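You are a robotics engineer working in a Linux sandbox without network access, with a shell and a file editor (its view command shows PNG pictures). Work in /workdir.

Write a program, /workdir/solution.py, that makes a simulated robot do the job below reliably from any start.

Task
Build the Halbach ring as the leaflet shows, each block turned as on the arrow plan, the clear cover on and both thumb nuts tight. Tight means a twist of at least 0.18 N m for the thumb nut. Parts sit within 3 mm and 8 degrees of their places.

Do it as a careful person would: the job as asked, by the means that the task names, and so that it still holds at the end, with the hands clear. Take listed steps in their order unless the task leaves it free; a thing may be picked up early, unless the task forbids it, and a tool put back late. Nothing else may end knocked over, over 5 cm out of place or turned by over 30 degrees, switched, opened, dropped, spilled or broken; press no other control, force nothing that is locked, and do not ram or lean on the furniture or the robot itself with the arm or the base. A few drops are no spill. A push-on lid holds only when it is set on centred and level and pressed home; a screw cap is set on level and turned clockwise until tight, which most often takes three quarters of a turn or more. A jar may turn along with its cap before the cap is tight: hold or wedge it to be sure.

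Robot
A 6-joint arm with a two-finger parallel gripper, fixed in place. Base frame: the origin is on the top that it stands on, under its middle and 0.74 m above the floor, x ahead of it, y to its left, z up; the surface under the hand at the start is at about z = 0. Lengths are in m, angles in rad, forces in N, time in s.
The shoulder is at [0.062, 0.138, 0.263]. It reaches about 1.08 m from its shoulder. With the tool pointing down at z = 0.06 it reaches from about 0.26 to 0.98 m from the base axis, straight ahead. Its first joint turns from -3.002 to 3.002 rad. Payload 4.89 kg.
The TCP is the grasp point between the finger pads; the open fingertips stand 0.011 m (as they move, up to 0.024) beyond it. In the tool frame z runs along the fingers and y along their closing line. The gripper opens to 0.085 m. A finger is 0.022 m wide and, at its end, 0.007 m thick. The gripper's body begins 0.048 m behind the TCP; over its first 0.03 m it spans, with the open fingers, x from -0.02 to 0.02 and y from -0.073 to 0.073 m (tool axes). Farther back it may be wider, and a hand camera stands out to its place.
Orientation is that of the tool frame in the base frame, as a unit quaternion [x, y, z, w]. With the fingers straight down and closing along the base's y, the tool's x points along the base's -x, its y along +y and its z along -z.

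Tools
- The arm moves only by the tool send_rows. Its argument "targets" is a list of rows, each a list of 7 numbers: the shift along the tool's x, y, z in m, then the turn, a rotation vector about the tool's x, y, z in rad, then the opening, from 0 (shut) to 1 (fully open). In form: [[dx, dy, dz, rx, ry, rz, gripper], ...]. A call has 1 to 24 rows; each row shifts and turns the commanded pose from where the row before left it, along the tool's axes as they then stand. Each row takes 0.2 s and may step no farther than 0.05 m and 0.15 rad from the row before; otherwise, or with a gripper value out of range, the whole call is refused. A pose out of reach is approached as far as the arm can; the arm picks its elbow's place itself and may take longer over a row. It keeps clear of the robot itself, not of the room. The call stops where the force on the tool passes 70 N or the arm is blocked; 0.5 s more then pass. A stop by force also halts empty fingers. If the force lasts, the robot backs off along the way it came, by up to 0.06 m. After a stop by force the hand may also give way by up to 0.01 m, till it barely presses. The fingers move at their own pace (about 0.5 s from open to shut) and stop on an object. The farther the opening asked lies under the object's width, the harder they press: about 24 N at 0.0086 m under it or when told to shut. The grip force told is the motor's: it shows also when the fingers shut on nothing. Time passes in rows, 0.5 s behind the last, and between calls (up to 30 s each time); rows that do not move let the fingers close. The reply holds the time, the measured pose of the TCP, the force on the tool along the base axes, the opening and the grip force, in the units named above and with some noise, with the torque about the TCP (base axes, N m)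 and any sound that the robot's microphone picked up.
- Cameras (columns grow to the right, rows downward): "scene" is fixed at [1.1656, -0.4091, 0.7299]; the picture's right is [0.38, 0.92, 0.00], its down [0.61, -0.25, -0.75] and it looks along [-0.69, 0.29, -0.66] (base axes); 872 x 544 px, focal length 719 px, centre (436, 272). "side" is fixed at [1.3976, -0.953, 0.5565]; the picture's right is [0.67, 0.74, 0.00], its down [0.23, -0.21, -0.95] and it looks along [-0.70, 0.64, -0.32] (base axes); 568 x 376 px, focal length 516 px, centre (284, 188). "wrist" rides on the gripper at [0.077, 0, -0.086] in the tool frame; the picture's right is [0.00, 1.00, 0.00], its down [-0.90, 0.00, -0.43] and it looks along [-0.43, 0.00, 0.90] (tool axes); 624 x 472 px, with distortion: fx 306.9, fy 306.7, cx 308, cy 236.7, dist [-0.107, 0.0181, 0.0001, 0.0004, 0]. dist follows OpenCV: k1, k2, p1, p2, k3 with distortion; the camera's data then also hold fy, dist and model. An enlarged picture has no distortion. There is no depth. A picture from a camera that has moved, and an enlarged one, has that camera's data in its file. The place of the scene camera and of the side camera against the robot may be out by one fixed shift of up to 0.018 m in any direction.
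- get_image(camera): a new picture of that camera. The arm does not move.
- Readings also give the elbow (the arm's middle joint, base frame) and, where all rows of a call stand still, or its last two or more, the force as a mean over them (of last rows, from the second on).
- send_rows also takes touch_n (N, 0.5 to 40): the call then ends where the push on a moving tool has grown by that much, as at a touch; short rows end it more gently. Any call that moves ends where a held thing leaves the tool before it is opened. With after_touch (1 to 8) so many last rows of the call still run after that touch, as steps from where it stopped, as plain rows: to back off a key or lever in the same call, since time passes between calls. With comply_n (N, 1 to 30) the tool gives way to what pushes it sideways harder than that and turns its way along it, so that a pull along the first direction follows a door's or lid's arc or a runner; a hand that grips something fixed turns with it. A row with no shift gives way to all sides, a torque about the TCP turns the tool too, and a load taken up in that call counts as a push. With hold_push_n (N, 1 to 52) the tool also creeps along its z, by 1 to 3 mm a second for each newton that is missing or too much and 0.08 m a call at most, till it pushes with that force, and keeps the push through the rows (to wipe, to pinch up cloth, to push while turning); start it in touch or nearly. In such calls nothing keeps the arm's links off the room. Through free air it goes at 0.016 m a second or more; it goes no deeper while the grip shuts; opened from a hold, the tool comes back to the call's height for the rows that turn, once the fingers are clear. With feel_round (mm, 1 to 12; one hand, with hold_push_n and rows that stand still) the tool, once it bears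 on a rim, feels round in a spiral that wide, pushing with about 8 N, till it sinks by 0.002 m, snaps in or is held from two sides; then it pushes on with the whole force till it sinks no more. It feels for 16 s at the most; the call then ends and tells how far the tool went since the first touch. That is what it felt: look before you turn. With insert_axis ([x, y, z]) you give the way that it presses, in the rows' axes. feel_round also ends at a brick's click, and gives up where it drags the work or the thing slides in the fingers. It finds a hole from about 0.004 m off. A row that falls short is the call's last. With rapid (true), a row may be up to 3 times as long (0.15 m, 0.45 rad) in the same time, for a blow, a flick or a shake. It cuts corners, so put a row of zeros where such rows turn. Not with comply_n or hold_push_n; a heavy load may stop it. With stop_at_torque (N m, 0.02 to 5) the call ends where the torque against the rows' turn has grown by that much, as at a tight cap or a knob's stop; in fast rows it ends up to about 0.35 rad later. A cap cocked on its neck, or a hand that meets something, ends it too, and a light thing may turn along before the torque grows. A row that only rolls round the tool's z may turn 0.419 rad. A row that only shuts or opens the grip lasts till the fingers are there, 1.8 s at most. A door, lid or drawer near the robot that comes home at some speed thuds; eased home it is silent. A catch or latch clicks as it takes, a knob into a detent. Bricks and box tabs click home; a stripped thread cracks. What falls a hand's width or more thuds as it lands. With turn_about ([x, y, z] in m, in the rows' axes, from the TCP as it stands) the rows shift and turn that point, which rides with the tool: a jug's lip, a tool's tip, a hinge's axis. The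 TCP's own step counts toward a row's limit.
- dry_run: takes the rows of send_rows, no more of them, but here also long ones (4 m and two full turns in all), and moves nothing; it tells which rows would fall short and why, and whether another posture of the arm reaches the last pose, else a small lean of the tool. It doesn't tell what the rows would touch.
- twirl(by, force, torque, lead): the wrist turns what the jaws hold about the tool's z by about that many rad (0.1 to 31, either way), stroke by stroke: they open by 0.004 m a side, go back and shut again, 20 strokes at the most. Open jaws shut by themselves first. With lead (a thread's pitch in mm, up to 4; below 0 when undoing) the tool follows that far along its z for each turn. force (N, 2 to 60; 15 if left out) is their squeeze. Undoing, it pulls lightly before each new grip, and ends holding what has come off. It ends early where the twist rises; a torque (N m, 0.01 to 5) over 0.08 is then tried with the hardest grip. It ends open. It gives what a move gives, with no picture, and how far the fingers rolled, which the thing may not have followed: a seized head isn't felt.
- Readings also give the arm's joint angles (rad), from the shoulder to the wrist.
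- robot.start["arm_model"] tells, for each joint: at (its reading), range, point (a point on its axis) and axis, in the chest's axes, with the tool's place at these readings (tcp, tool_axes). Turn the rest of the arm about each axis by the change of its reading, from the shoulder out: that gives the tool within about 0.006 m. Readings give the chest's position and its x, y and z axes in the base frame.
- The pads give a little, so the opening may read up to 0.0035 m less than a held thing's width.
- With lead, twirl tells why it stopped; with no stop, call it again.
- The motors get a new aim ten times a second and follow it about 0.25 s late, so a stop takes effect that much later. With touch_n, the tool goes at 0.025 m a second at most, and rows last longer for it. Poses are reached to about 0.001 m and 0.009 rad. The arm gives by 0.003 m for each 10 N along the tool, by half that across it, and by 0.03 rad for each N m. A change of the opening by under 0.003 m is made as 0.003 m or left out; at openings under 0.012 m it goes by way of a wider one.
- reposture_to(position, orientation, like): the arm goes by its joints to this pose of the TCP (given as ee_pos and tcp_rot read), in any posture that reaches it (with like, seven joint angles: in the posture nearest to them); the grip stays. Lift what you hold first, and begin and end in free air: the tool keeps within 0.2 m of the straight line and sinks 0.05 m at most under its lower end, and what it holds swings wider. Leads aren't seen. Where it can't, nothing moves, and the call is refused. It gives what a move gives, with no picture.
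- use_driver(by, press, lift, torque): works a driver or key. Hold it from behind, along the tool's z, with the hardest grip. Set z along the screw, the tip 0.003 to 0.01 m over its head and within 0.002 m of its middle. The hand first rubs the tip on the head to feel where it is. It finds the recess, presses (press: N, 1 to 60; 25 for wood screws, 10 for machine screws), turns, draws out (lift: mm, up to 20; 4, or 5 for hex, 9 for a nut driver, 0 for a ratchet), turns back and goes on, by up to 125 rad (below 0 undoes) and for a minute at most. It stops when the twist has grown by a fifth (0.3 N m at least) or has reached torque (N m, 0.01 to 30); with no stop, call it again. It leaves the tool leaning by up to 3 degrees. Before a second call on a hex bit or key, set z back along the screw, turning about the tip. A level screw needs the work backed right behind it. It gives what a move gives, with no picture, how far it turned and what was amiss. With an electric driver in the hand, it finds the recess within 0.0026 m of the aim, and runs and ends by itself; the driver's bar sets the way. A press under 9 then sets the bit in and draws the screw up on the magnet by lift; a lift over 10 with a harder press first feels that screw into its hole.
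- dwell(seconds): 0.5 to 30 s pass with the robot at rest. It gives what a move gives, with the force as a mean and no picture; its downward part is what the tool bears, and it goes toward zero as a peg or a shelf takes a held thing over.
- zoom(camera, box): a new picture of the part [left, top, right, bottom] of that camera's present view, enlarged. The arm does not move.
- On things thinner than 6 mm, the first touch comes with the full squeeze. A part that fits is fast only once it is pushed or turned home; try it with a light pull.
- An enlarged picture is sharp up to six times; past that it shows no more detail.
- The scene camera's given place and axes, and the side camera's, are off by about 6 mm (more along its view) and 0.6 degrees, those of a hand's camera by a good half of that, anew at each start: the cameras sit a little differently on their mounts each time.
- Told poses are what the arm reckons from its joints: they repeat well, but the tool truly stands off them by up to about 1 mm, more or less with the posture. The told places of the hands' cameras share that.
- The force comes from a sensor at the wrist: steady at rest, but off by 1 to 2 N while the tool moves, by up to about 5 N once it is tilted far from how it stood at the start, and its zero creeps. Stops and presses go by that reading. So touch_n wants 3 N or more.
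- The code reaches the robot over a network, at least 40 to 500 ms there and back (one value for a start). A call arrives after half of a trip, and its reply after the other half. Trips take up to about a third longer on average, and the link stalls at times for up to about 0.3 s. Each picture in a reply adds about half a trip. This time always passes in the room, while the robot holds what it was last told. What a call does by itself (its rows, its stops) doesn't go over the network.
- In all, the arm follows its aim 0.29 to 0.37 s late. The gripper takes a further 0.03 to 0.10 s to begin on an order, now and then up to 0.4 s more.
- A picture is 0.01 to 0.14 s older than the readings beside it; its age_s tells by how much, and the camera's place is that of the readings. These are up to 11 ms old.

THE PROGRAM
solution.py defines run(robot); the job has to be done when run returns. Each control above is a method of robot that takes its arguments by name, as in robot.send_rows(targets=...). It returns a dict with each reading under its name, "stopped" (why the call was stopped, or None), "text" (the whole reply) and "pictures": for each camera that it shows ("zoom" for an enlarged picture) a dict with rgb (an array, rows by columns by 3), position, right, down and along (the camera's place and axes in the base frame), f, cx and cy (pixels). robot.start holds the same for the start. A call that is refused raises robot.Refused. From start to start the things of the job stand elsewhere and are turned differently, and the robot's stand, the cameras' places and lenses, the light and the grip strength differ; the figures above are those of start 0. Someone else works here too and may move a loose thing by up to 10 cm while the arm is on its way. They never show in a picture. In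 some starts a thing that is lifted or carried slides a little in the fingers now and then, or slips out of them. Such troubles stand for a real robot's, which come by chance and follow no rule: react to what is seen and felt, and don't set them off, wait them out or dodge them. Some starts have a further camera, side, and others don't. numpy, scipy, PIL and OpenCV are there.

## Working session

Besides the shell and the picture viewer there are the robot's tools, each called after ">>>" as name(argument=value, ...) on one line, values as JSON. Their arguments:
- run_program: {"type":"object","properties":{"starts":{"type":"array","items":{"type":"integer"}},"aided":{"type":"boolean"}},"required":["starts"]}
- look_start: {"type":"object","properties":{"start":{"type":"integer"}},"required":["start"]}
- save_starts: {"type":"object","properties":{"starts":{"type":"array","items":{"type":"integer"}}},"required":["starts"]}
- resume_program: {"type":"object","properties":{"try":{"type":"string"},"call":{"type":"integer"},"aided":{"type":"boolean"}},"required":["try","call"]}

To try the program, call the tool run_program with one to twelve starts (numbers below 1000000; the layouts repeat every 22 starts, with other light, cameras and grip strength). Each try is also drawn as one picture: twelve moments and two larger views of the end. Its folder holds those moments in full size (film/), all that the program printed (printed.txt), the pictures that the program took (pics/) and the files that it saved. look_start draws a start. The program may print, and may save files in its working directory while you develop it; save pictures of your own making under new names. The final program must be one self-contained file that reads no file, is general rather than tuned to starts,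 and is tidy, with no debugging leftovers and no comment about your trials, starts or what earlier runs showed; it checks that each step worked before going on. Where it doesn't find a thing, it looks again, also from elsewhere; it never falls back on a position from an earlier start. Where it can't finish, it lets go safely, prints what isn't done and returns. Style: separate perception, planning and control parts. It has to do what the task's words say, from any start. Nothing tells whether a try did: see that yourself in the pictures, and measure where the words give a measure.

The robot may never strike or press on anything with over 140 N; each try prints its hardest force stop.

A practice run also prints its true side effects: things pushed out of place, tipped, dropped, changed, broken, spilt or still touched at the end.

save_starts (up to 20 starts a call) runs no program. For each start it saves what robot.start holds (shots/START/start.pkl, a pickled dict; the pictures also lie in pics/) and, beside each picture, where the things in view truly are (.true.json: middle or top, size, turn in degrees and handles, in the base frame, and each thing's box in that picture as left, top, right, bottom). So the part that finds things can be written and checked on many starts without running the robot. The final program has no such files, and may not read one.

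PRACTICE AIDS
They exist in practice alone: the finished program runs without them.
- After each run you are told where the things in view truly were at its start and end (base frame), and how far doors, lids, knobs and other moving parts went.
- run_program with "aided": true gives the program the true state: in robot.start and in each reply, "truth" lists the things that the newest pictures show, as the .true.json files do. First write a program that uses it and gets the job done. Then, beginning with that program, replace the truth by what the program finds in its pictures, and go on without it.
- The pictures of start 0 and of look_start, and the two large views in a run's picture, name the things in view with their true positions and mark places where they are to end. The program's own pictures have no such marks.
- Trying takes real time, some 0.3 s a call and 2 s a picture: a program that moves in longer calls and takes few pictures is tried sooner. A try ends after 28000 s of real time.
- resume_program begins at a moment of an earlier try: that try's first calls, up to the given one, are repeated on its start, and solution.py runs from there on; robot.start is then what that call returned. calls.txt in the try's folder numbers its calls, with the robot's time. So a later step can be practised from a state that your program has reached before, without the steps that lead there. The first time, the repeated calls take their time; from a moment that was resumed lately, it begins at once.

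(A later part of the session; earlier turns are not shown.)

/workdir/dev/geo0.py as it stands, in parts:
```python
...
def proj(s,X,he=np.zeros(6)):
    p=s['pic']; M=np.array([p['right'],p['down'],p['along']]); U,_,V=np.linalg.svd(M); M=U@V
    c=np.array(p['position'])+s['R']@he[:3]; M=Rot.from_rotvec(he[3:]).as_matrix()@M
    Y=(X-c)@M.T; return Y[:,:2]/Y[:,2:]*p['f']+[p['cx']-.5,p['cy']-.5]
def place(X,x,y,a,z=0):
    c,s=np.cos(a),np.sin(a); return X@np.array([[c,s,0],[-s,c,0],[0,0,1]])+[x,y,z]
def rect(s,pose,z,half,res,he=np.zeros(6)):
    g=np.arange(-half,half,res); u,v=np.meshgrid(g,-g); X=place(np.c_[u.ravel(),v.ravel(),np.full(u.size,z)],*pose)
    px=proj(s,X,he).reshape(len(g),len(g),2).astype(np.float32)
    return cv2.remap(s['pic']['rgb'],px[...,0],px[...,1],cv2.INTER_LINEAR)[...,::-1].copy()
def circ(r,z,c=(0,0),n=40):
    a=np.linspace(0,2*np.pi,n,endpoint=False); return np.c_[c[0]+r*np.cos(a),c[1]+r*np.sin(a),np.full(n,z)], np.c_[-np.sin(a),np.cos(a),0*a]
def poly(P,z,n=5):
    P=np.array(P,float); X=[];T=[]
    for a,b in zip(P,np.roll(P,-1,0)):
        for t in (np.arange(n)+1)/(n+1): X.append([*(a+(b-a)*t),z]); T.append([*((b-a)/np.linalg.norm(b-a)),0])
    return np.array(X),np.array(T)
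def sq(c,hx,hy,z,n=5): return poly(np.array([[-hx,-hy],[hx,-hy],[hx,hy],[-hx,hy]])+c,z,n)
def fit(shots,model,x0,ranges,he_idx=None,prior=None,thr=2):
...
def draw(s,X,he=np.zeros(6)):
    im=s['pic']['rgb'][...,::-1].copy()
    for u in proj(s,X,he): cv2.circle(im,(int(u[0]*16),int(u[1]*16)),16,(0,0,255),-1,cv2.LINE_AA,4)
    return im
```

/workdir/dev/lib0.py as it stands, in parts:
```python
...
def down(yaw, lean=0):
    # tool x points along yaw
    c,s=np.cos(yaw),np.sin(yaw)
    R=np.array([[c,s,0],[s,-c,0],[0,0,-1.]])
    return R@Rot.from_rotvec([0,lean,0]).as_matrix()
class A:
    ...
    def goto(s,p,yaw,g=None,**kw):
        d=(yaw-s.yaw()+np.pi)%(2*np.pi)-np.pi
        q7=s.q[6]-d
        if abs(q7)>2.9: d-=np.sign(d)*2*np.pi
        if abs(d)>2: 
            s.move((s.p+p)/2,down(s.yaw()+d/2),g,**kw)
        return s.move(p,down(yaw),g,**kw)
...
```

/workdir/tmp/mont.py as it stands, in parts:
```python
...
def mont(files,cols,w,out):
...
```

```bash
cd /workdir; cat runs/006_start13/printed.txt | tr -s ' ' | head -48
```

```text
move err [0. 0.4 0.3] [-0. -0.002 -0. ] [-0.897 0.222 0. 2.285 2.505 1.573 -0.897] [-1.2, -0.4, -0.4] 0.0853
[0.2 0. 0. 0. 0. 0. ] [-0.1 -0.2 0.1] [0.0, 1.0, 0.0, 0.0] [-0.899, 0.22, 0.0, 2.285, 2.505, 1.571, -0.899] [0.1231, -0.0679, 0.678]
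[0.4 0. 0. 0. 0. 0. ] [-0.1 -0.2 0.1] [0.0, 1.0, 0.0, 0.0] [-0.899, 0.22, 0.0, 2.285, 2.505, 1.571, -0.899] [0.1231, -0.0679, 0.678]
[0.6 0. 0. 0. 0. 0. ] [-0.1 -0.2 0.1] [0.0, 1.0, 0.0, 0.0] [-0.899, 0.22, 0.0, 2.285, 2.505, 1.571, -0.899] [0.1231, -0.0679, 0.678]
[0.8 0. 0. 0. 0. 0. ] [-0.1 -0.2 0.1] [0.0, 1.0, 0.0, 0.0] [-0.899, 0.22, 0.0, 2.285, 2.505, 1.571, -0.899] [0.1231, -0.0679, 0.678]
[1. 0. 0. 0. 0. 0.] [-0.9 -0.4 -0.1] [0.0, 1.0, 0.0, 0.0] [-0.901, 0.22, 0.0, 2.286, 2.506, 1.571, -0.901] [0.1231, -0.0679, 0.678]
[1.2 0. 0. 0. 0. 0. ] [-1. -0.4 -0.2] [0.0, 1.0, 0.0, 0.0] [-0.901, 0.22, 0.0, 2.286, 2.506, 1.571, -0.901] [0.1231, -0.0679, 0.678]
[1.4 0. 0. 0. 0. 0. ] [-1. -0.4 -0.2] [0.0, 1.0, 0.0, 0.0] [-0.901, 0.22, 0.0, 2.286, 2.506, 1.571, -0.901] [0.1231, -0.0679, 0.678]
[1.6 0. 0. 0. 0. 0. ] [-1. -0.4 -0.2] [0.0, 1.0, 0.0, 0.0] [-0.901, 0.22, 0.0, 2.286, 2.506, 1.571, -0.901] [0.1231, -0.0679, 0.678]
[1.8 0. 0. 0. 0. 0. ] [-1. -0.4 -0.2] [0.0, 1.0, 0.0, 0.0] [-0.901, 0.22, 0.0, 2.286, 2.506, 1.571, -0.901] [0.1231, -0.0679, 0.678]
[2. 0. 0. 0. 0. 0.] [-2. -0.4 -0.1] [0.0, 1.0, 0.0, 0.0] [-0.902, 0.218, 0.0, 2.29, 2.506, 1.571, -0.902] [0.122, -0.068, 0.6779]
[2.2 0. 0. 0. 0. 0. ] [-2.1 -0.4 -0.1] [0.0, 1.0, 0.0, 0.0] [-0.902, 0.218, 0.0, 2.29, 2.506, 1.571, -0.902] [0.122, -0.068, 0.6779]
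[2.4 0. 0. 0. 0. 0. ] [-2.1 -0.4 -0.1] [0.0, 1.0, 0.0, 0.0] [-0.902, 0.218, 0.0, 2.29, 2.506, 1.571, -0.902] [0.122, -0.068, 0.6779]
[2.6 0. 0. 0. 0. 0. ] [-2.1 -0.4 -0.1] [0.0, 1.0, 0.0, 0.0] [-0.902, 0.218, 0.0, 2.29, 2.506, 1.571, -0.902] [0.122, -0.068, 0.6779]
[2.8 0. 0. 0. 0. 0. ] [-2. -0.3 -0.1] [0.0, 1.0, 0.0, 0.0] [-0.902, 0.218, 0.0, 2.29, 2.506, 1.571, -0.902] [0.122, -0.068, 0.6779]
[2.6 0. 0. 0. 0. 0. ] [-2. -0.3 -0.1] [0.0, 1.0, 0.0, 0.0] [-0.902, 0.218, 0.0, 2.29, 2.506, 1.571, -0.902] [0.122, -0.068, 0.6779]
[2.4 0. 0. 0. 0. 0. ] [-2.1 -0.4 -0.1] [0.0, 1.0, 0.0, 0.0] [-0.902, 0.218, 0.0, 2.29, 2.506, 1.571, -0.902] [0.122, -0.068, 0.6779]
[2.2 0. 0. 0. 0. 0. ] [-2. -0.4 -0.1] [0.0, 1.0, 0.0, 0.0] [-0.902, 0.218, 0.0, 2.29, 2.506, 1.571, -0.902] [0.122, -0.068, 0.6779]
[2. 0. 0. 0. 0. 0.] [-2. -0.3 -0.1] [0.0, 1.0, 0.0, 0.0] [-0.902, 0.218, 0.0, 2.29, 2.506, 1.571, -0.902] [0.122, -0.068, 0.6779]
[1.8 0. 0. 0. 0. 0. ] [-2. -0.3 -0.1] [0.0, 1.0, 0.0, 0.0] [-0.902, 0.218, 0.0, 2.29, 2.506, 1.571, -0.902] [0.122, -0.068, 0.6779]
[1.6 0. 0. 0. 0. 0. ] [-1. -0.4 -0.3] [0.0, 1.0, 0.0, 0.0] [-0.901, 0.22, 0.0, 2.286, 2.506, 1.571, -0.901] [0.1228, -0.0679, 0.678]
[1.4 0. 0. 0. 0. 0. ] [-1. -0.4 -0.2] [0.0, 1.0, 0.0, 0.0] [-0.901, 0.22, 0.0, 2.286, 2.506, 1.571, -0.901] [0.1228, -0.0679, 0.678]
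[1.2 0. 0. 0. 0. 0. ] [-1. -0.4 -0.2] [0.0, 1.0, 0.0, 0.0] [-0.901, 0.22, 0.0, 2.286, 2.506, 1.571, -0.901] [0.1228, -0.0679, 0.678]
[1. 0. 0. 0. 0. 0.] [-1. -0.4 -0.2] [0.0, 1.0, 0.0, 0.0] [-0.901, 0.22, 0.0, 2.286, 2.506, 1.571, -0.901] [0.1228, -0.0679, 0.678]
[0.8 0. 0. 0. 0. 0. ] [-1. -0.4 -0.2] [0.0, 1.0, 0.0, 0.0] [-0.901, 0.22, 0.0, 2.286, 2.506, 1.571, -0.901] [0.1228, -0.0679, 0.678]
[0.6 0. 0. 0. 0. 0. ] [ 0.1 -0.1 -0.2] [0.0, 1.0, 0.0, 0.0] [-0.899, 0.222, 0.0, 2.285, 2.506, 1.571, -0.899] [0.124, -0.069, 0.6779]
[0.4 0. 0. 0. 0. 0. ] [ 0.1 -0.1 -0.2] [0.0, 1.0, 0.0, 0.0] [-0.899, 0.222, 0.0, 2.285, 2.506, 1.571, -0.899] [0.1229, -0.0691, 0.678]
[0.2 0. 0. 0. 0. 0. ] [ 0.1 -0.1 -0.2] [0.0, 1.0, 0.0, 0.0] [-0.899, 0.222, 0.0, 2.285, 2.506, 1.571, -0.899] [0.1229, -0.0691, 0.678]
[0. 0. 0. 0. 0. 0.] [ 0.1 -0.1 -0.2] [0.0, 1.0, 0.0, 0.0] [-0.899, 0.222, 0.0, 2.285, 2.506, 1.571, -0.899] [0.1229, -0.0691, 0.678]
[0. 0.2 0. 0. 0. 0. ] [ 0.1 -0.1 -0.2] [0.0, 1.0, 0.0, 0.0] [-0.899, 0.222, 0.0, 2.285, 2.506, 1.571, -0.899] [0.1229, -0.0691, 0.678]
[0. 0.4 0. 0. 0. 0. ] [ 0.1 -0.1 -0.2] [0.0, 1.0, 0.0, 0.0] [-0.899, 0.222, 0.0, 2.285, 2.506, 1.571, -0.899] [0.1229, -0.0691, 0.678]
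[0. 0.6 0. 0. 0. 0. ] [ 0.1 -0.1 -0.2] [0.0, 1.0, 0.0, 0.0] [-0.899, 0.222, 0.0, 2.285, 2.506, 1.571, -0.899] [0.1229, -0.0691, 0.678]
[0. 0.8 0. 0. 0. 0. ] [ 0.1 -0.1 -0.2] [0.0, 1.0, 0.0, 0.0] [-0.899, 0.222, 0.0, 2.285, 2.506, 1.571, -0.899] [0.1229, -0.0691, 0.678]
[0. 1. 0. 0. 0. 0.] [ 0. 0.8 -0.2] [0.0, 1.0, 0.0, 0.0] [-0.897, 0.22, 0.0, 2.286, 2.506, 1.571, -0.897] [0.123, -0.068, 0.678]
[0. 1.2 0. 0. 0. 0. ] [ 0. 0.8 -0.2] [0.0, 1.0, 0.0, 0.0] [-0.897, 0.22, 0.0, 2.286, 2.506, 1.571, -0.897] [0.123, -0.068, 0.678]
[0. 1.4 0. 0. 0. 0. ] [ 0. 0.8 -0.2] [0.0, 1.0, 0.0, 0.0] [-0.897, 0.22, 0.0, 2.286, 2.506, 1.571, -0.897] [0.123, -0.068, 0.678]
[0. 1.6 0. 0. 0. 0. ] [ 0. 0.8 -0.2] [0.0, 1.0, 0.0, 0.0] [-0.897, 0.22, 0.0, 2.286, 2.506, 1.571, -0.897] [0.123, -0.068, 0.678]
[0. 1.8 0. 0. 0. 0. ] [ 0. 0.8 -0.2] [0.0, 1.0, 0.0, 0.0] [-0.897, 0.22, 0.0, 2.286, 2.506, 1.571, -0.897] [0.123, -0.068, 0.678]
[0. 2. 0. 0. 0. 0.] [-0.1 1.8 -0.1] [0.0, 1.0, 0.0, 0.0] [-0.895, 0.218, 0.0, 2.288, 2.508, 1.571, -0.897] [0.123, -0.068, 0.678]
[0. 2.2 0. 0. 0. 0. ] [-0.1 1.8 -0.1] [0.0, 1.0, 0.0, 0.0] [-0.895, 0.218, 0.0, 2.288, 2.506, 1.571, -0.897] [0.123, -0.068, 0.678]
[0. 2.4 0. 0. 0. 0. ] [-0.1 1.8 -0.1] [0.0, 1.0, 0.0, 0.0] [-0.895, 0.218, 0.0, 2.288, 2.506, 1.571, -0.897] [0.123, -0.068, 0.678]
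[0. 2.4 0.3 0. 0. 0. ] [-0.1 1.8 -0.1] [0.0, 1.0, 0.0, 0.0] [-0.895, 0.218, 0.0, 2.288, 2.506, 1.571, -0.897] [0.123, -0.068, 0.678]
[0. 2.4 0.6 0. 0. 0. ] [-0.1 1.8 -0.1] [0.0, 1.0, 0.0, 0.0] [-0.895, 0.218, 0.0, 2.288, 2.506, 1.571, -0.897] [0.123, -0.068, 0.678]
[0. 2.4 0.9 0. 0. 0. ] [ 0.6 1.8 -1.1] [0.0, 1.0, 0.0, 0.0] [-0.895, 0.222, 0.0, 2.288, 2.51, 1.571, -0.895] [0.1239, -0.0691, 0.6782]
[0. 2.4 1.2 0. 0. 0. ] [ 0.5 1.8 -1. ] [0.0, 1.0, 0.0, 0.0] [-0.895, 0.222, 0.0, 2.288, 2.51, 1.571, -0.895] [0.1239, -0.0691, 0.6782]
[0. 2.4 1.5 0. 0. 0. ] [ 0.4 1.8 -1.1] [0.0, 1.0, 0.0, 0.0] [-0.895, 0.222, 0.0, 2.288, 2.51, 1.571, -0.895] [0.1239, -0.0691, 0.6782]
[0. 2.4 1.8 0. 0. 0. ] [ 0.6 1.9 -2. ] [0.0, 1.0, 0.0, 0.0] [-0.895, 0.223, 0.0, 2.288, 2.513, 1.571, -0.895] [0.1251, -0.0689, 0.677]
[0. 2.4 2.1 0. 0. 0. ] [ 0.6 1.9 -2. ] [0.0, 1.0, 0.0, 0.0] [-0.895, 0.223, 0.0, 2.288, 2.513, 1.571, -0.895] [0.1251, -0.0689, 0.677]
```

```bash
cd /workdir; cat > tmp/g4.py <<'E'
import sys; sys.path+=['/workdir/dev','/workdir/tmp']
from geo0 import *; from mont import mont
np.set_printoptions(suppress=True,linewidth=150)
S=pickle.load(open('runs/005_start13/shots.pkl','rb')); D={s['tag']:s for s in S}
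S4=pickle.load(open('runs/004_start13/shots.pkl','rb')); D4={s['tag']:s for s in S4}
shots=[D[f'cal{k}'] for k in range(13)]
x=pickle.load(open('tmp/x.pkl','rb')); he=x[3:9]; pose=x[:3]
def F(shots,parts,y0,rg,name):
    def m(y,k):
        P=parts(y[6:]); X=np.vstack([p[0] for p in P]);T=np.vstack([p[1] for p in P]); return place(X,*pose),place(T,0,0,pose[2])
    y=fit(shots,m,np.r_[he,y0],rg,slice(0,6),lambda y:(y[:6]-he)*1e7); print(name,np.round(y[6:]*1000,2)); return m(y,0)[0]
A=[]
A.append(F(shots,lambda y:[sq(y[:2],y[2],y[3],y[4],12)],[0,-.008,.112,.098,.013],[6,4,3,2],'plate cx cy hx hy z'))
A.append(F(shots,lambda y:[sq(y[:2],y[2],y[3],y[4],12)],[0,-.093,.1,.009,.013],[8,6,4,3,2],'stripe'))
A.append(F(shots,lambda y:[circ(y[2],y[3],y[:2])],[0.096,0,.009,.045],[6,4,3,2],'post+'))
A.append(F(shots,lambda y:[circ(y[2],y[3],y[:2])],[-0.096,0,.009,.045],[6,4,3,2],'post-'))
A.append(F(shots,lambda y:[circ(y[2],y[3],y[:2])],[0.096,0,.003,.059],[3,3,2],'stud+'))
A.append(F(shots,lambda y:[circ(y[2],y[3],y[:2])],[-0.096,0,.003,.059],[3,3,2],'stud-'))
ims=[draw(s,np.vstack(A),he) for s in (shots[4],shots[9])]
# block
pose=np.array([.544,-.117,np.radians(14)])
bs=[D4['arrow block0'],D4['arrow block1'],D['blk'],D['pre']]
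def bl(y):
    P=sq([0,0],y[3],y[3],y[4],8); return [(place(P[0],*y[:3]),place(P[1],0,0,y[2]))]
F(bs,bl,[0,0,0,.01,.033],[15,8,4,2],'block')
pose=np.array([.508,-.414,0])
ns=[D4['thumb nut0'],D4['thumb nut1']]
X=F(ns,lambda y:[circ(y[2],y[4],y[:2]),circ(y[3],y[4],y[:2])],[0,0,.013,.0035,.0175],[15,8,4,3],'nut')
ims.append(draw(ns[0],X,he))
pose=np.array([.758,-.408,np.radians(-57)])
for k in (0,1): 
    im=rect(D4[f'clear cover{k}'],pose,.0055,.115,.00037,he); ims.append(cv2.convertScaleAbs(im,None,2.2,-170))
im=rect(D['blk'],(.544,-.117,np.radians(14)),.0335,.0155,.00005,he); ims.append(im)
mont(ims,3,620,'tmp/m1.png')
E
python3 tmp/g4.py
```

```text
n 303 med 0.14604949382216317 inl 0.9405940594059405
plate cx cy hx hy z [ -0.05  -9.56 111.09  97.03  13.12]
n 379 med 0.08875385241268681 inl 0.9947229551451188
stripe [  0.   -95.34  99.91   9.49  13.89]
n 353 med 0.3475004902612556 inl 0.8640226628895185
post+ [93.79  0.12  7.64 45.01]
n 326 med 0.2160543070915245 inl 0.8588957055214724
post- [-94.02  -0.01   7.46  45.44]
n 112 med 0.373942044249849 inl 0.7410714285714286
stud+ [96.08 -0.28  3.52 58.03]
n 101 med 0.35979566159021487 inl 0.7128712871287128
stud- [-95.69   0.08   3.1   59.59]
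n 79 med 0.06947526715503778 inl 0.9113924050632911
block [-0.15 -1.11  3.7  10.02 31.03]
n 95 med 0.29323443560147255 inl 0.8
nut [-0.02 -1.09 12.68  3.65 14.92]
```

View /workdir/tmp/m1.png

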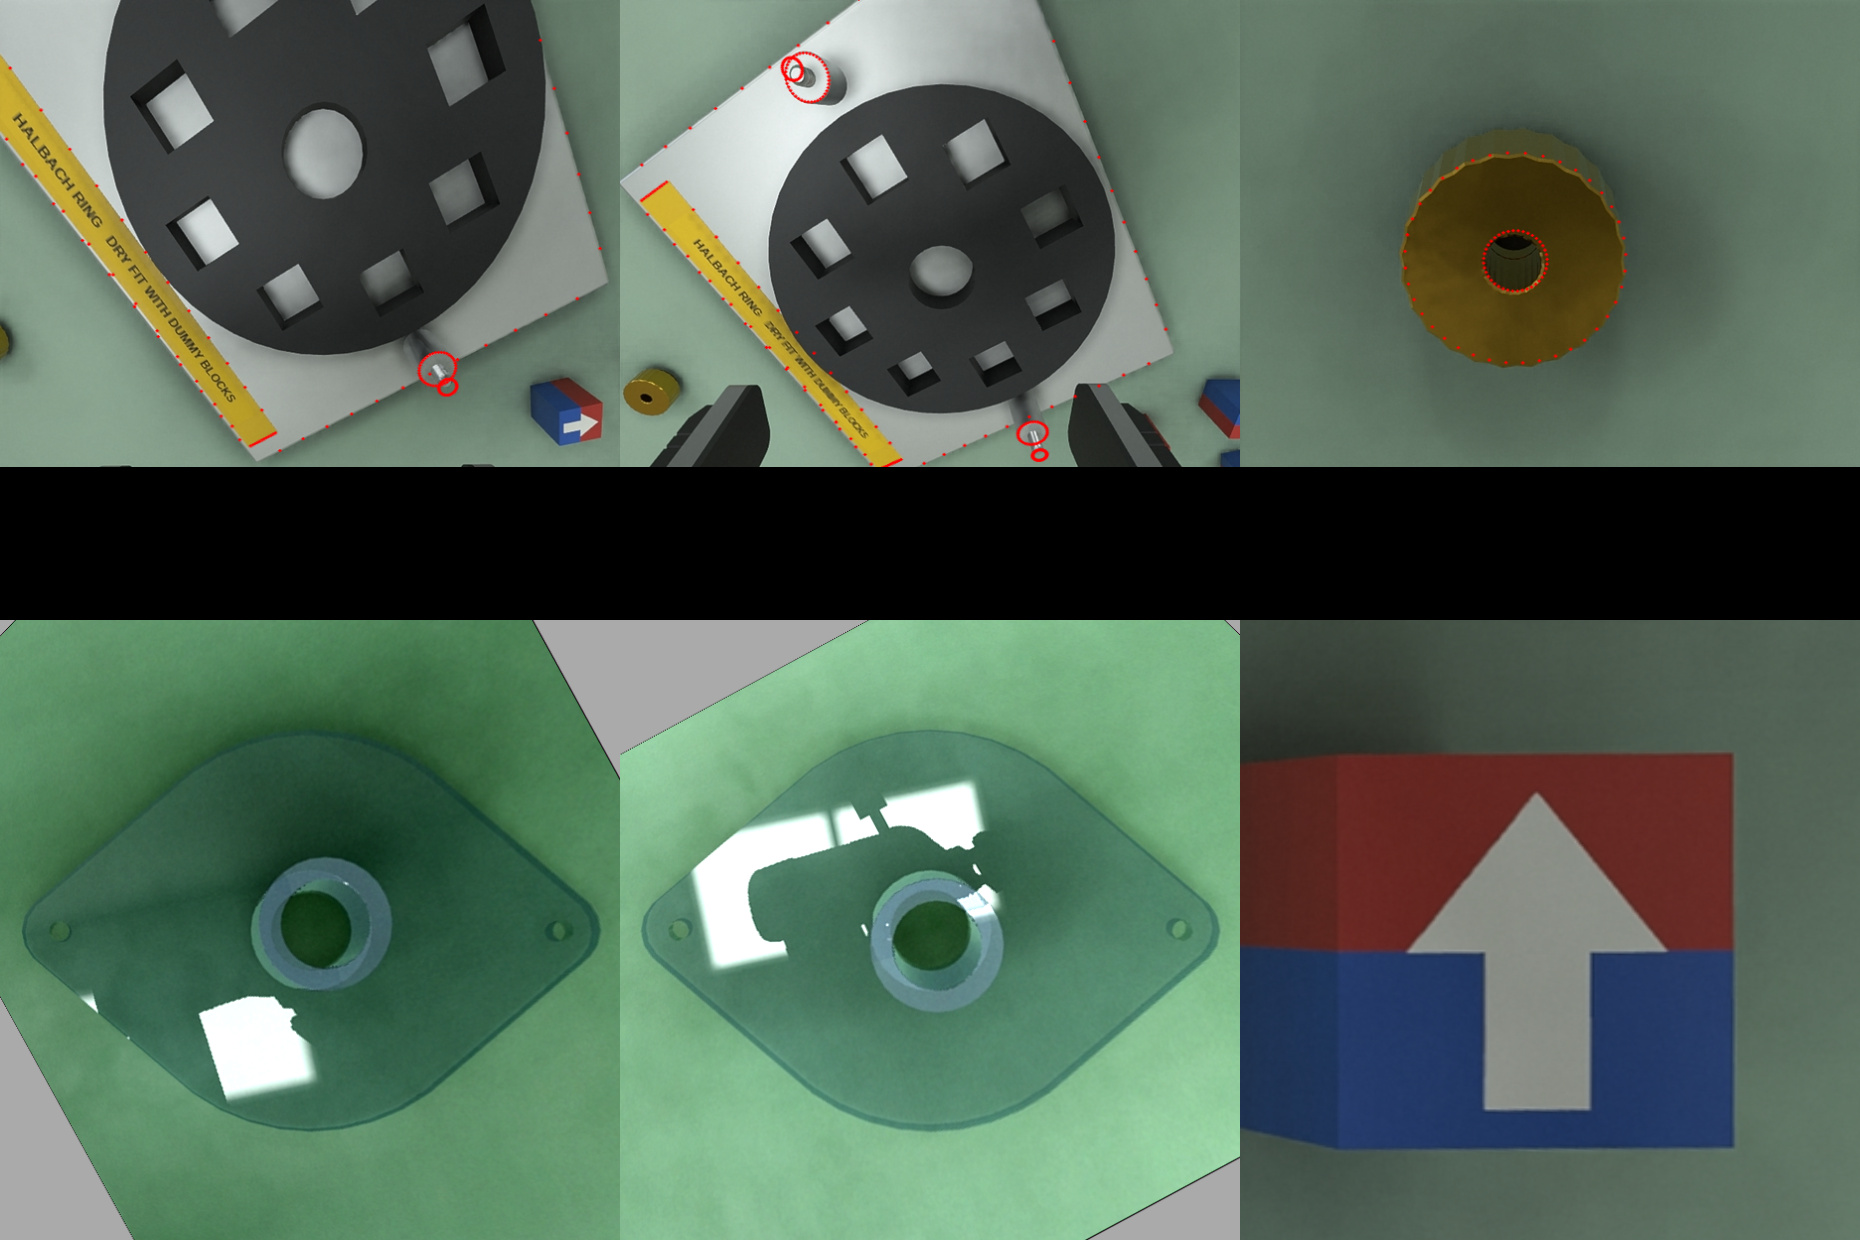

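```bash
cd /workdir; cat > tmp/g5.py <<'E'
import sys,json; sys.path+=['/workdir/dev','/workdir/tmp']
from geo0 import *; from mont import mont
np.set_printoptions(suppress=True,linewidth=150)
def load(n):
    p=json.load(open(n+'.json')); p['rgb']=cv2.imread(n+'.png')[...,::-1]; return dict(pic=p,R=np.eye(3))
k=1744/1568
s8=load('runs/003_start13/pics/008_zoom'); s1=load('runs/003_start13/pics/001_zoom')
def face(u,v,y):
    return place(np.c_[u,v*np.cos(y[3]),v*np.sin(y[3])],y[0],y[1],y[2],y[5])
for s,px,w,c in ((s8,np.array([[982,333],[1209,477],[1365,122],[1103,15]])*k-[872,0],.3,(.572,.177,-44)),(s1,np.array([[306,294],[665,527],[861,199],[429,18.]]),.42,(.858,-.111,-45))):
    y=least_squares(lambda y:(proj(s,face(np.array([-1,1,1,-1])*w/2,np.array([0,0,1,1])*y[4],y))-px).ravel(),[c[0],c[1],np.radians(c[2]),1,.3,0])
    print(y.x,np.degrees(y.x[2:4]),y.fun); y=y.x
    print('foot in local',place(np.array([[y[0]-c[0],y[1]-c[1],0]]),0,0,-np.radians(c[2])))
    u,v=np.meshgrid(np.arange(-w/2-.01,w/2+.01,.0005),np.arange(.31,-.01,-.0005))
    P=proj(s,face(u.ravel(),v.ravel(),y)).reshape(*u.shape,2).astype(np.float32)
    cv2.imwrite(f'tmp/board{int(w*100)}.png',cv2.remap(s['pic']['rgb'],P[...,0],P[...,1],1)[...,::-1])
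cv2.imwrite('tmp/m1.png',np.hstack([cv2.imread('tmp/board30.png'),cv2.imread('tmp/board42.png')]))
E
python3 tmp/g5.py
```

```text
[ 0.50833824  0.11298265 -0.76500417  1.0484781   0.30493392  0.00329525] [-43.83150999  60.07337003] [ 0.00887599  0.21334731 -0.030944   -0.20389359  0.04091483  0.23507255 -0.02227415 -0.25241057]
foot in local [[-0.00132425 -0.0902734   0.        ]]
[ 0.79422104 -0.18446119 -0.77424821  1.05943266  0.3021635   0.00914054] [-44.36115473  60.70102018] [-0.26009814 -0.12262831  0.4549567   0.275556   -0.50179273 -0.03860043  0.35486235 -0.15613826]
foot in local [[ 0.00684637 -0.09704344  0.        ]]
```

View /workdir/tmp/m1.png

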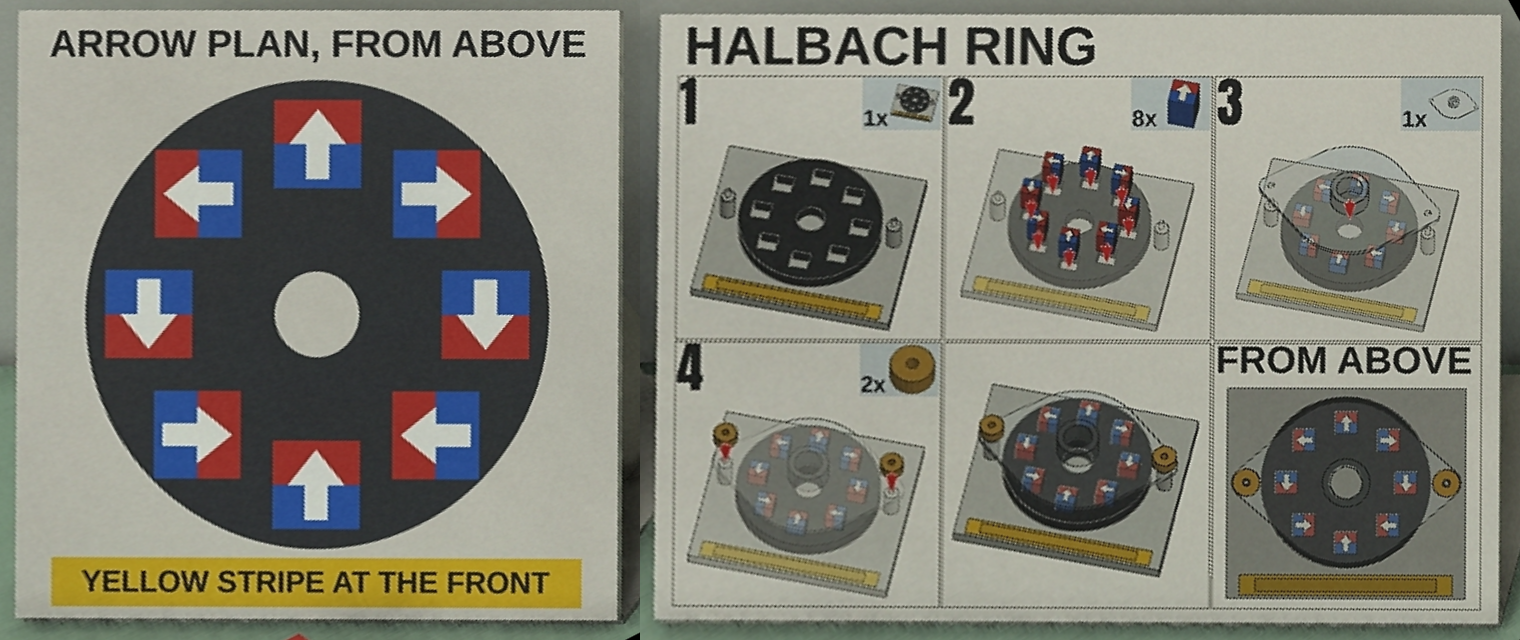

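```bash
cd /workdir; cat > dev/truth.py <<'E'
import json,pickle,numpy as np
def things(s):
    th={}
    for c in ['scene','wrist','side']:
        try: t=json.load(open(f'/workdir/shots/{s}/pics/000_{c}.true.json'))['things']
        except FileNotFoundError: continue
        for x in t: th.setdefault((x['name'],tuple(x['centre'])),x)
    return list(th.values())
def start(s): return pickle.load(open(f'/workdir/shots/{s}/start.pkl','rb'))
ALL=[0,1,2,3,4,5,6,7,8,9,10,11,13,14,15,16,17,18,19]
E
cat > tmp/l.py <<'E'
import sys; sys.path+=['/workdir/dev']
from truth import *
import cv2
ims=[]
for s in ALL:
    T=things(s); near=[];far=[]
    im=np.full((340,290,3),255,np.uint8); P=lambda p:(int((p[0]+.2)*240),int((.62-p[1])*240))
    cv2.circle(im,P((.06,0)),int(.256*240),(200,200,200)); cv2.circle(im,P((0,0)),3,(0,0,0)); cv2.putText(im,str(s),(5,20),0,.6,(0,0,0))
    for t in T:
        c=np.array(t['centre']); d=np.hypot(c[0]-.06,c[1]); assert t['foot_top_z'][0]==0 and t['tilt']==0,t
        if d<.30: near.append((t['name'][:7],c[0],c[1],round(d,3)))
        if d>.83: far.append((t['name'][:7],round(d,3)))
        a=np.radians(t['yaw']); R=np.array([[np.cos(a),-np.sin(a)],[np.sin(a),np.cos(a)]])
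        q=[P(c[:2]+R@(np.array(k)*t['size'][:2]/2)) for k in ((-1,-1),(1,-1),(1,1),(-1,1))]
        cv2.polylines(im,[np.array(q)],True,{'ring':(0,0,0),'arro':(0,0,255),'clea':(255,100,0),'thum':(0,150,200),'leaf':(0,150,0)}[t['name'][:4]])
    B=[np.array(t['centre'][:2]) for t in T if t['name'] in('arrow block','thumb nut')]
    b=[t for t in T if t['name']=='ring base'][0]; a=np.radians(b['yaw']); R=np.array([[np.cos(a),-np.sin(a)],[np.sin(a),np.cos(a)]])
    db=min(np.linalg.norm(np.maximum(abs((p-b['centre'][:2])@R)-[.112,.098],0)) for p in B)
    print(s,len(T),'mind',round(min(np.linalg.norm(p-q) for i,p in enumerate(B) for q in B[:i]),3),'tobase',round(db,3),[(n,float(x),float(y),float(d)) for n,x,y,d in near],[float(d) for n,d in far])
    cv2.rectangle(im,(0,0),(289,339),(0,0,0)); ims.append(im)
sys.path+=['tmp']; from mont import mont; mont(ims,7,290,'tmp/m1.png')
E
python3 tmp/l.py
```

```text
0 14 mind 0.06 tobase 0.035 [('arrow b', 0.268, -0.042, 0.212), ('arrow b', 0.343, -0.048, 0.287), ('arrow b', 0.208, -0.176, 0.23), ('arrow b', 0.334, 0.022, 0.275), ('arrow p', 0.276, 0.2, 0.294)] []
1 12 mind 0.064 tobase 0.07 [('clear c', 0.343, 0.094, 0.298), ('thumb n', 0.223, 0.131, 0.209), ('thumb n', 0.209, -0.109, 0.185)] []
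2 13 mind 0.049 tobase 0.072 [('arrow b', 0.18, -0.126, 0.174), ('arrow b', 0.081, -0.29, 0.291), ('arrow b', 0.233, -0.191, 0.258)] []
3 14 mind 0.054 tobase 0.073 [('clear c', 0.337, -0.078, 0.288), ('thumb n', 0.237, 0.086, 0.197)] [0.842]
4 12 mind 0.057 tobase 0.046 [('thumb n', 0.211, -0.135, 0.203)] []
5 13 mind 0.059 tobase 0.057 [('thumb n', 0.264, -0.115, 0.234)] [0.873]
6 14 mind 0.061 tobase 0.058 [] [0.851, 0.865]
7 12 mind 0.054 tobase 0.041 [('thumb n', 0.134, -0.231, 0.243)] [0.842]
8 14 mind 0.069 tobase 0.048 [('clear c', 0.288, -0.152, 0.274), ('thumb n', 0.145, -0.23, 0.245), ('thumb n', 0.078, -0.283, 0.284)] [0.87]
9 14 mind 0.048 tobase 0.036 [('clear c', 0.344, -0.085, 0.296), ('thumb n', 0.174, -0.139, 0.18), ('thumb n', 0.253, -0.163, 0.253)] []
10 12 mind 0.082 tobase 0.056 [('clear c', 0.242, -0.212, 0.279)] [0.867]
11 12 mind 0.056 tobase 0.048 [('clear c', 0.331, -0.033, 0.273), ('thumb n', 0.21, -0.148, 0.211)] []
13 12 mind 0.054 tobase 0.053 [('arrow b', 0.241, -0.044, 0.186), ('arrow b', 0.335, 0.035, 0.277), ('arrow b', 0.248, -0.107, 0.216)] []
14 12 mind 0.053 tobase 0.043 [('clear c', 0.224, -0.228, 0.281), ('thumb n', 0.065, -0.299, 0.299)] [0.865]
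15 14 mind 0.07 tobase 0.066 [('thumb n', 0.165, -0.244, 0.266)] [0.831, 0.837]
16 12 mind 0.048 tobase 0.038 [('clear c', 0.335, -0.054, 0.28), ('thumb n', 0.335, 0.116, 0.298)] [0.848]
17 13 mind 0.047 tobase 0.06 [] []
18 14 mind 0.068 tobase 0.067 [('thumb n', 0.082, -0.25, 0.251)] [0.865, 0.842]
19 14 mind 0.081 tobase 0.041 [('clear c', 0.289, -0.176, 0.289), ('thumb n', 0.299, 0.16, 0.288), ('thumb n', 0.251, 0.085, 0.209)] []
```

View /workdir/tmp/m1.png

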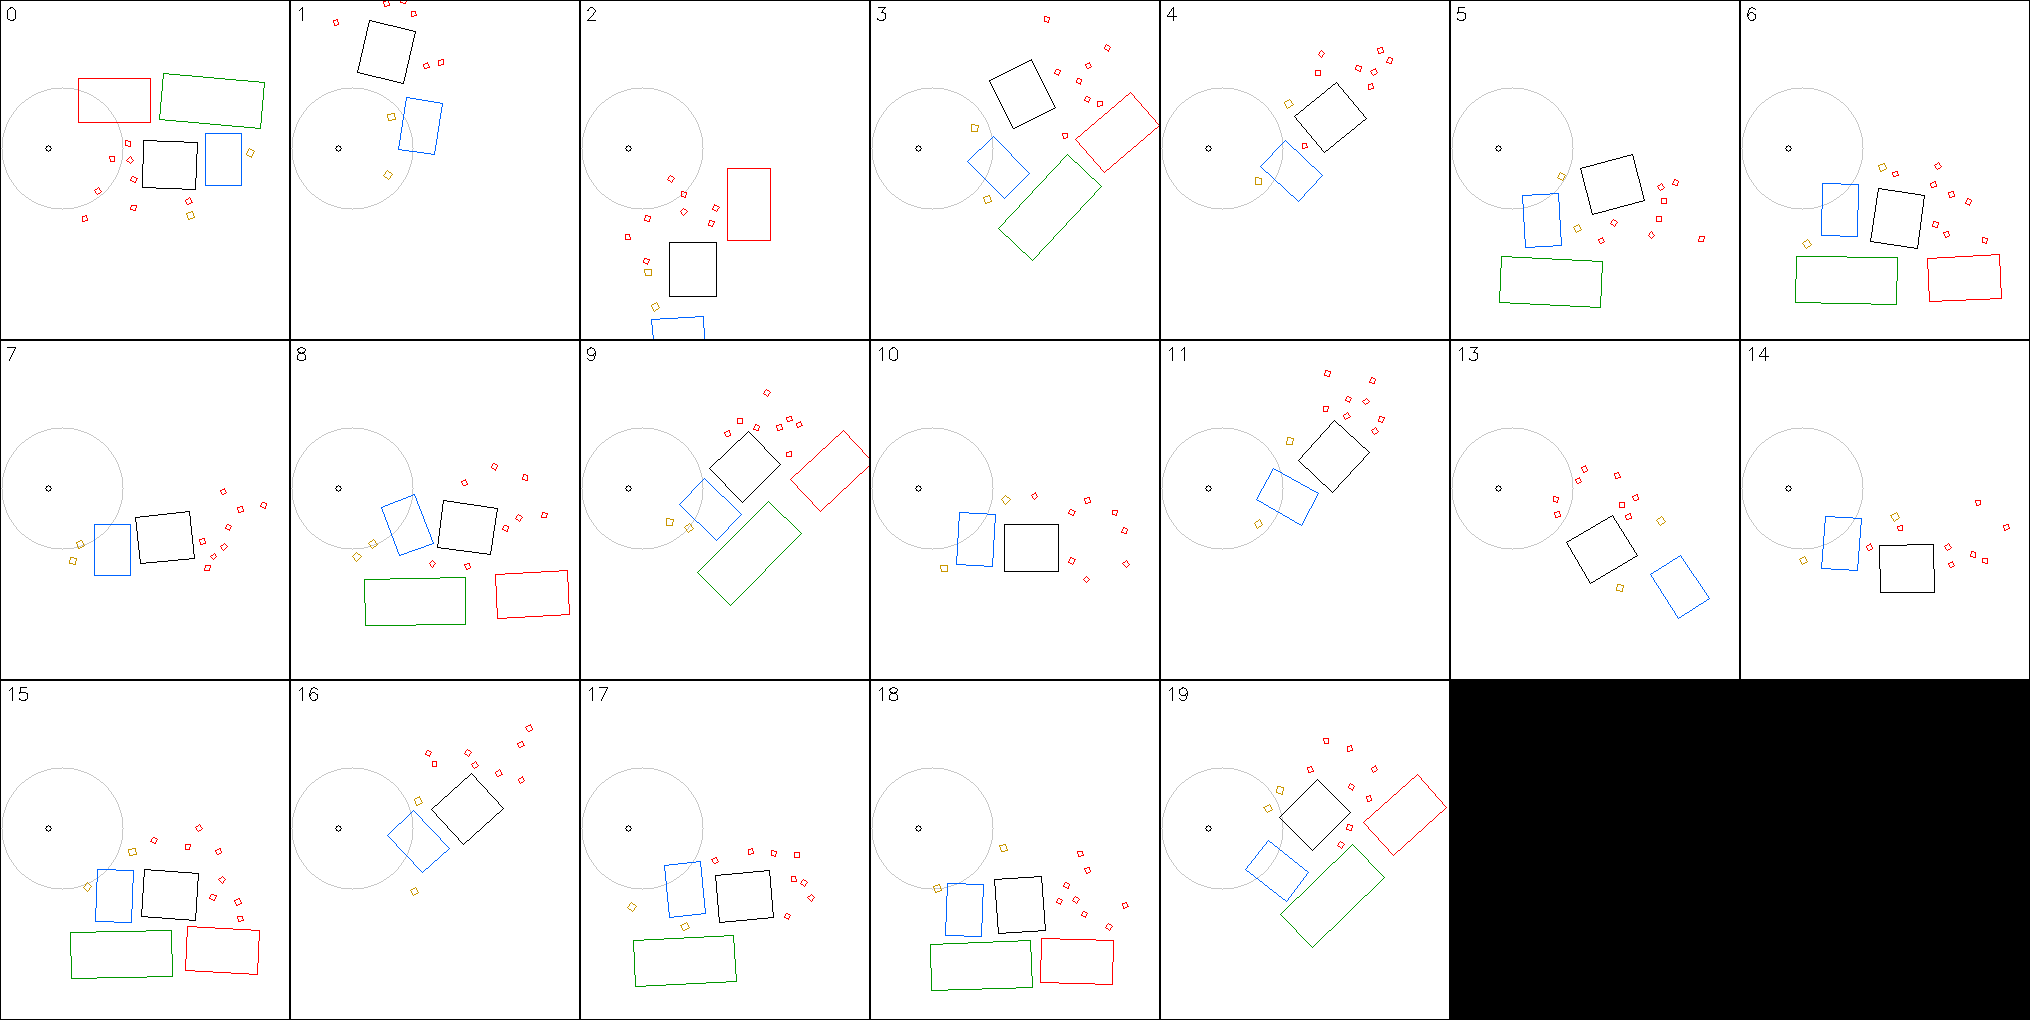

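```bash
cd /workdir; cat > tmp/g6.py <<'E'
import sys,json; sys.path+=['/workdir/dev','/workdir/tmp']
from geo0 import *; from mont import mont; from truth import *
ims=[]
def box(x0,x1,y0,y1,z0,z1): return np.vstack([poly([[x0,y0],[x1,y0],[x1,y1],[x0,y1]],z,14)[0] for z in (z0,z1)])
for s,c in ((0,'scene'),(0,'side'),(16,'scene'),(9,'scene'),(2,'side'),(13,'scene')):
    v=dict(pic=start(s)['pictures'][c],R=np.eye(3))
    im=draw(v,np.vstack([box(-.16,.14,-.13,.13,.07,.10),circ(.075,.10,(.06,0))[0],circ(.1,0,(0,0))[0]]))
    u=proj(v,np.array([[0,0,.12]]))[0]; h=int(v['pic']['f']*.3/np.linalg.norm(v['pic']['position']))
    im=cv2.getRectSubPix(im,(int(2.2*h),int(1.7*h)),(float(u[0]),float(u[1]))); ims.append(cv2.convertScaleAbs(im,None,1.5))
mont(ims,3,600,'tmp/m1.png')
E
python3 tmp/g6.py
```

```text
(no output)
```

View /workdir/tmp/m1.png

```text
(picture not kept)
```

```bash
cd /workdir; cat > solution.py <<'E'
import sys,os; sys.path.insert(0,'/workdir/dev')
from lib0 import *
np.set_printoptions(suppress=True,linewidth=170)
def run(robot):
    a=A(robot)
    a.goto(np.array([.36,-.15,.15]),np.pi-.4)
    def probe(p,R):
        p1=p-R[:,2]*.08
        rows=[[*(a.R.T@(p1-a.p)),*(a.R.T@Rot.from_matrix(R@a.R.T).as_rotvec()),.5],[0,0,.08,0,0,0,.5]]
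        return robot.dry_run(targets=[[float(x) for x in r] for r in rows])['text'].replace(' (1 is at the shoulder)','').replace('would fall short: ','')
    for xy in ([.18,-.126],[.241,-.044]):
        out=np.arctan2(xy[1],xy[0]-.06)
        for lean in (0,.25,.4,.55):
            for rel in (0,np.pi/2,np.pi,-np.pi/2):
                # tool leans so that the wrist goes outward
                ax=np.array([-np.sin(out),np.cos(out),0])
                R=Rot.from_rotvec(ax*lean).as_matrix()@down(out+rel)
                print(xy,lean,round(rel,1),probe(np.r_[xy,.035],R))
E
```

```text
(no output)
```

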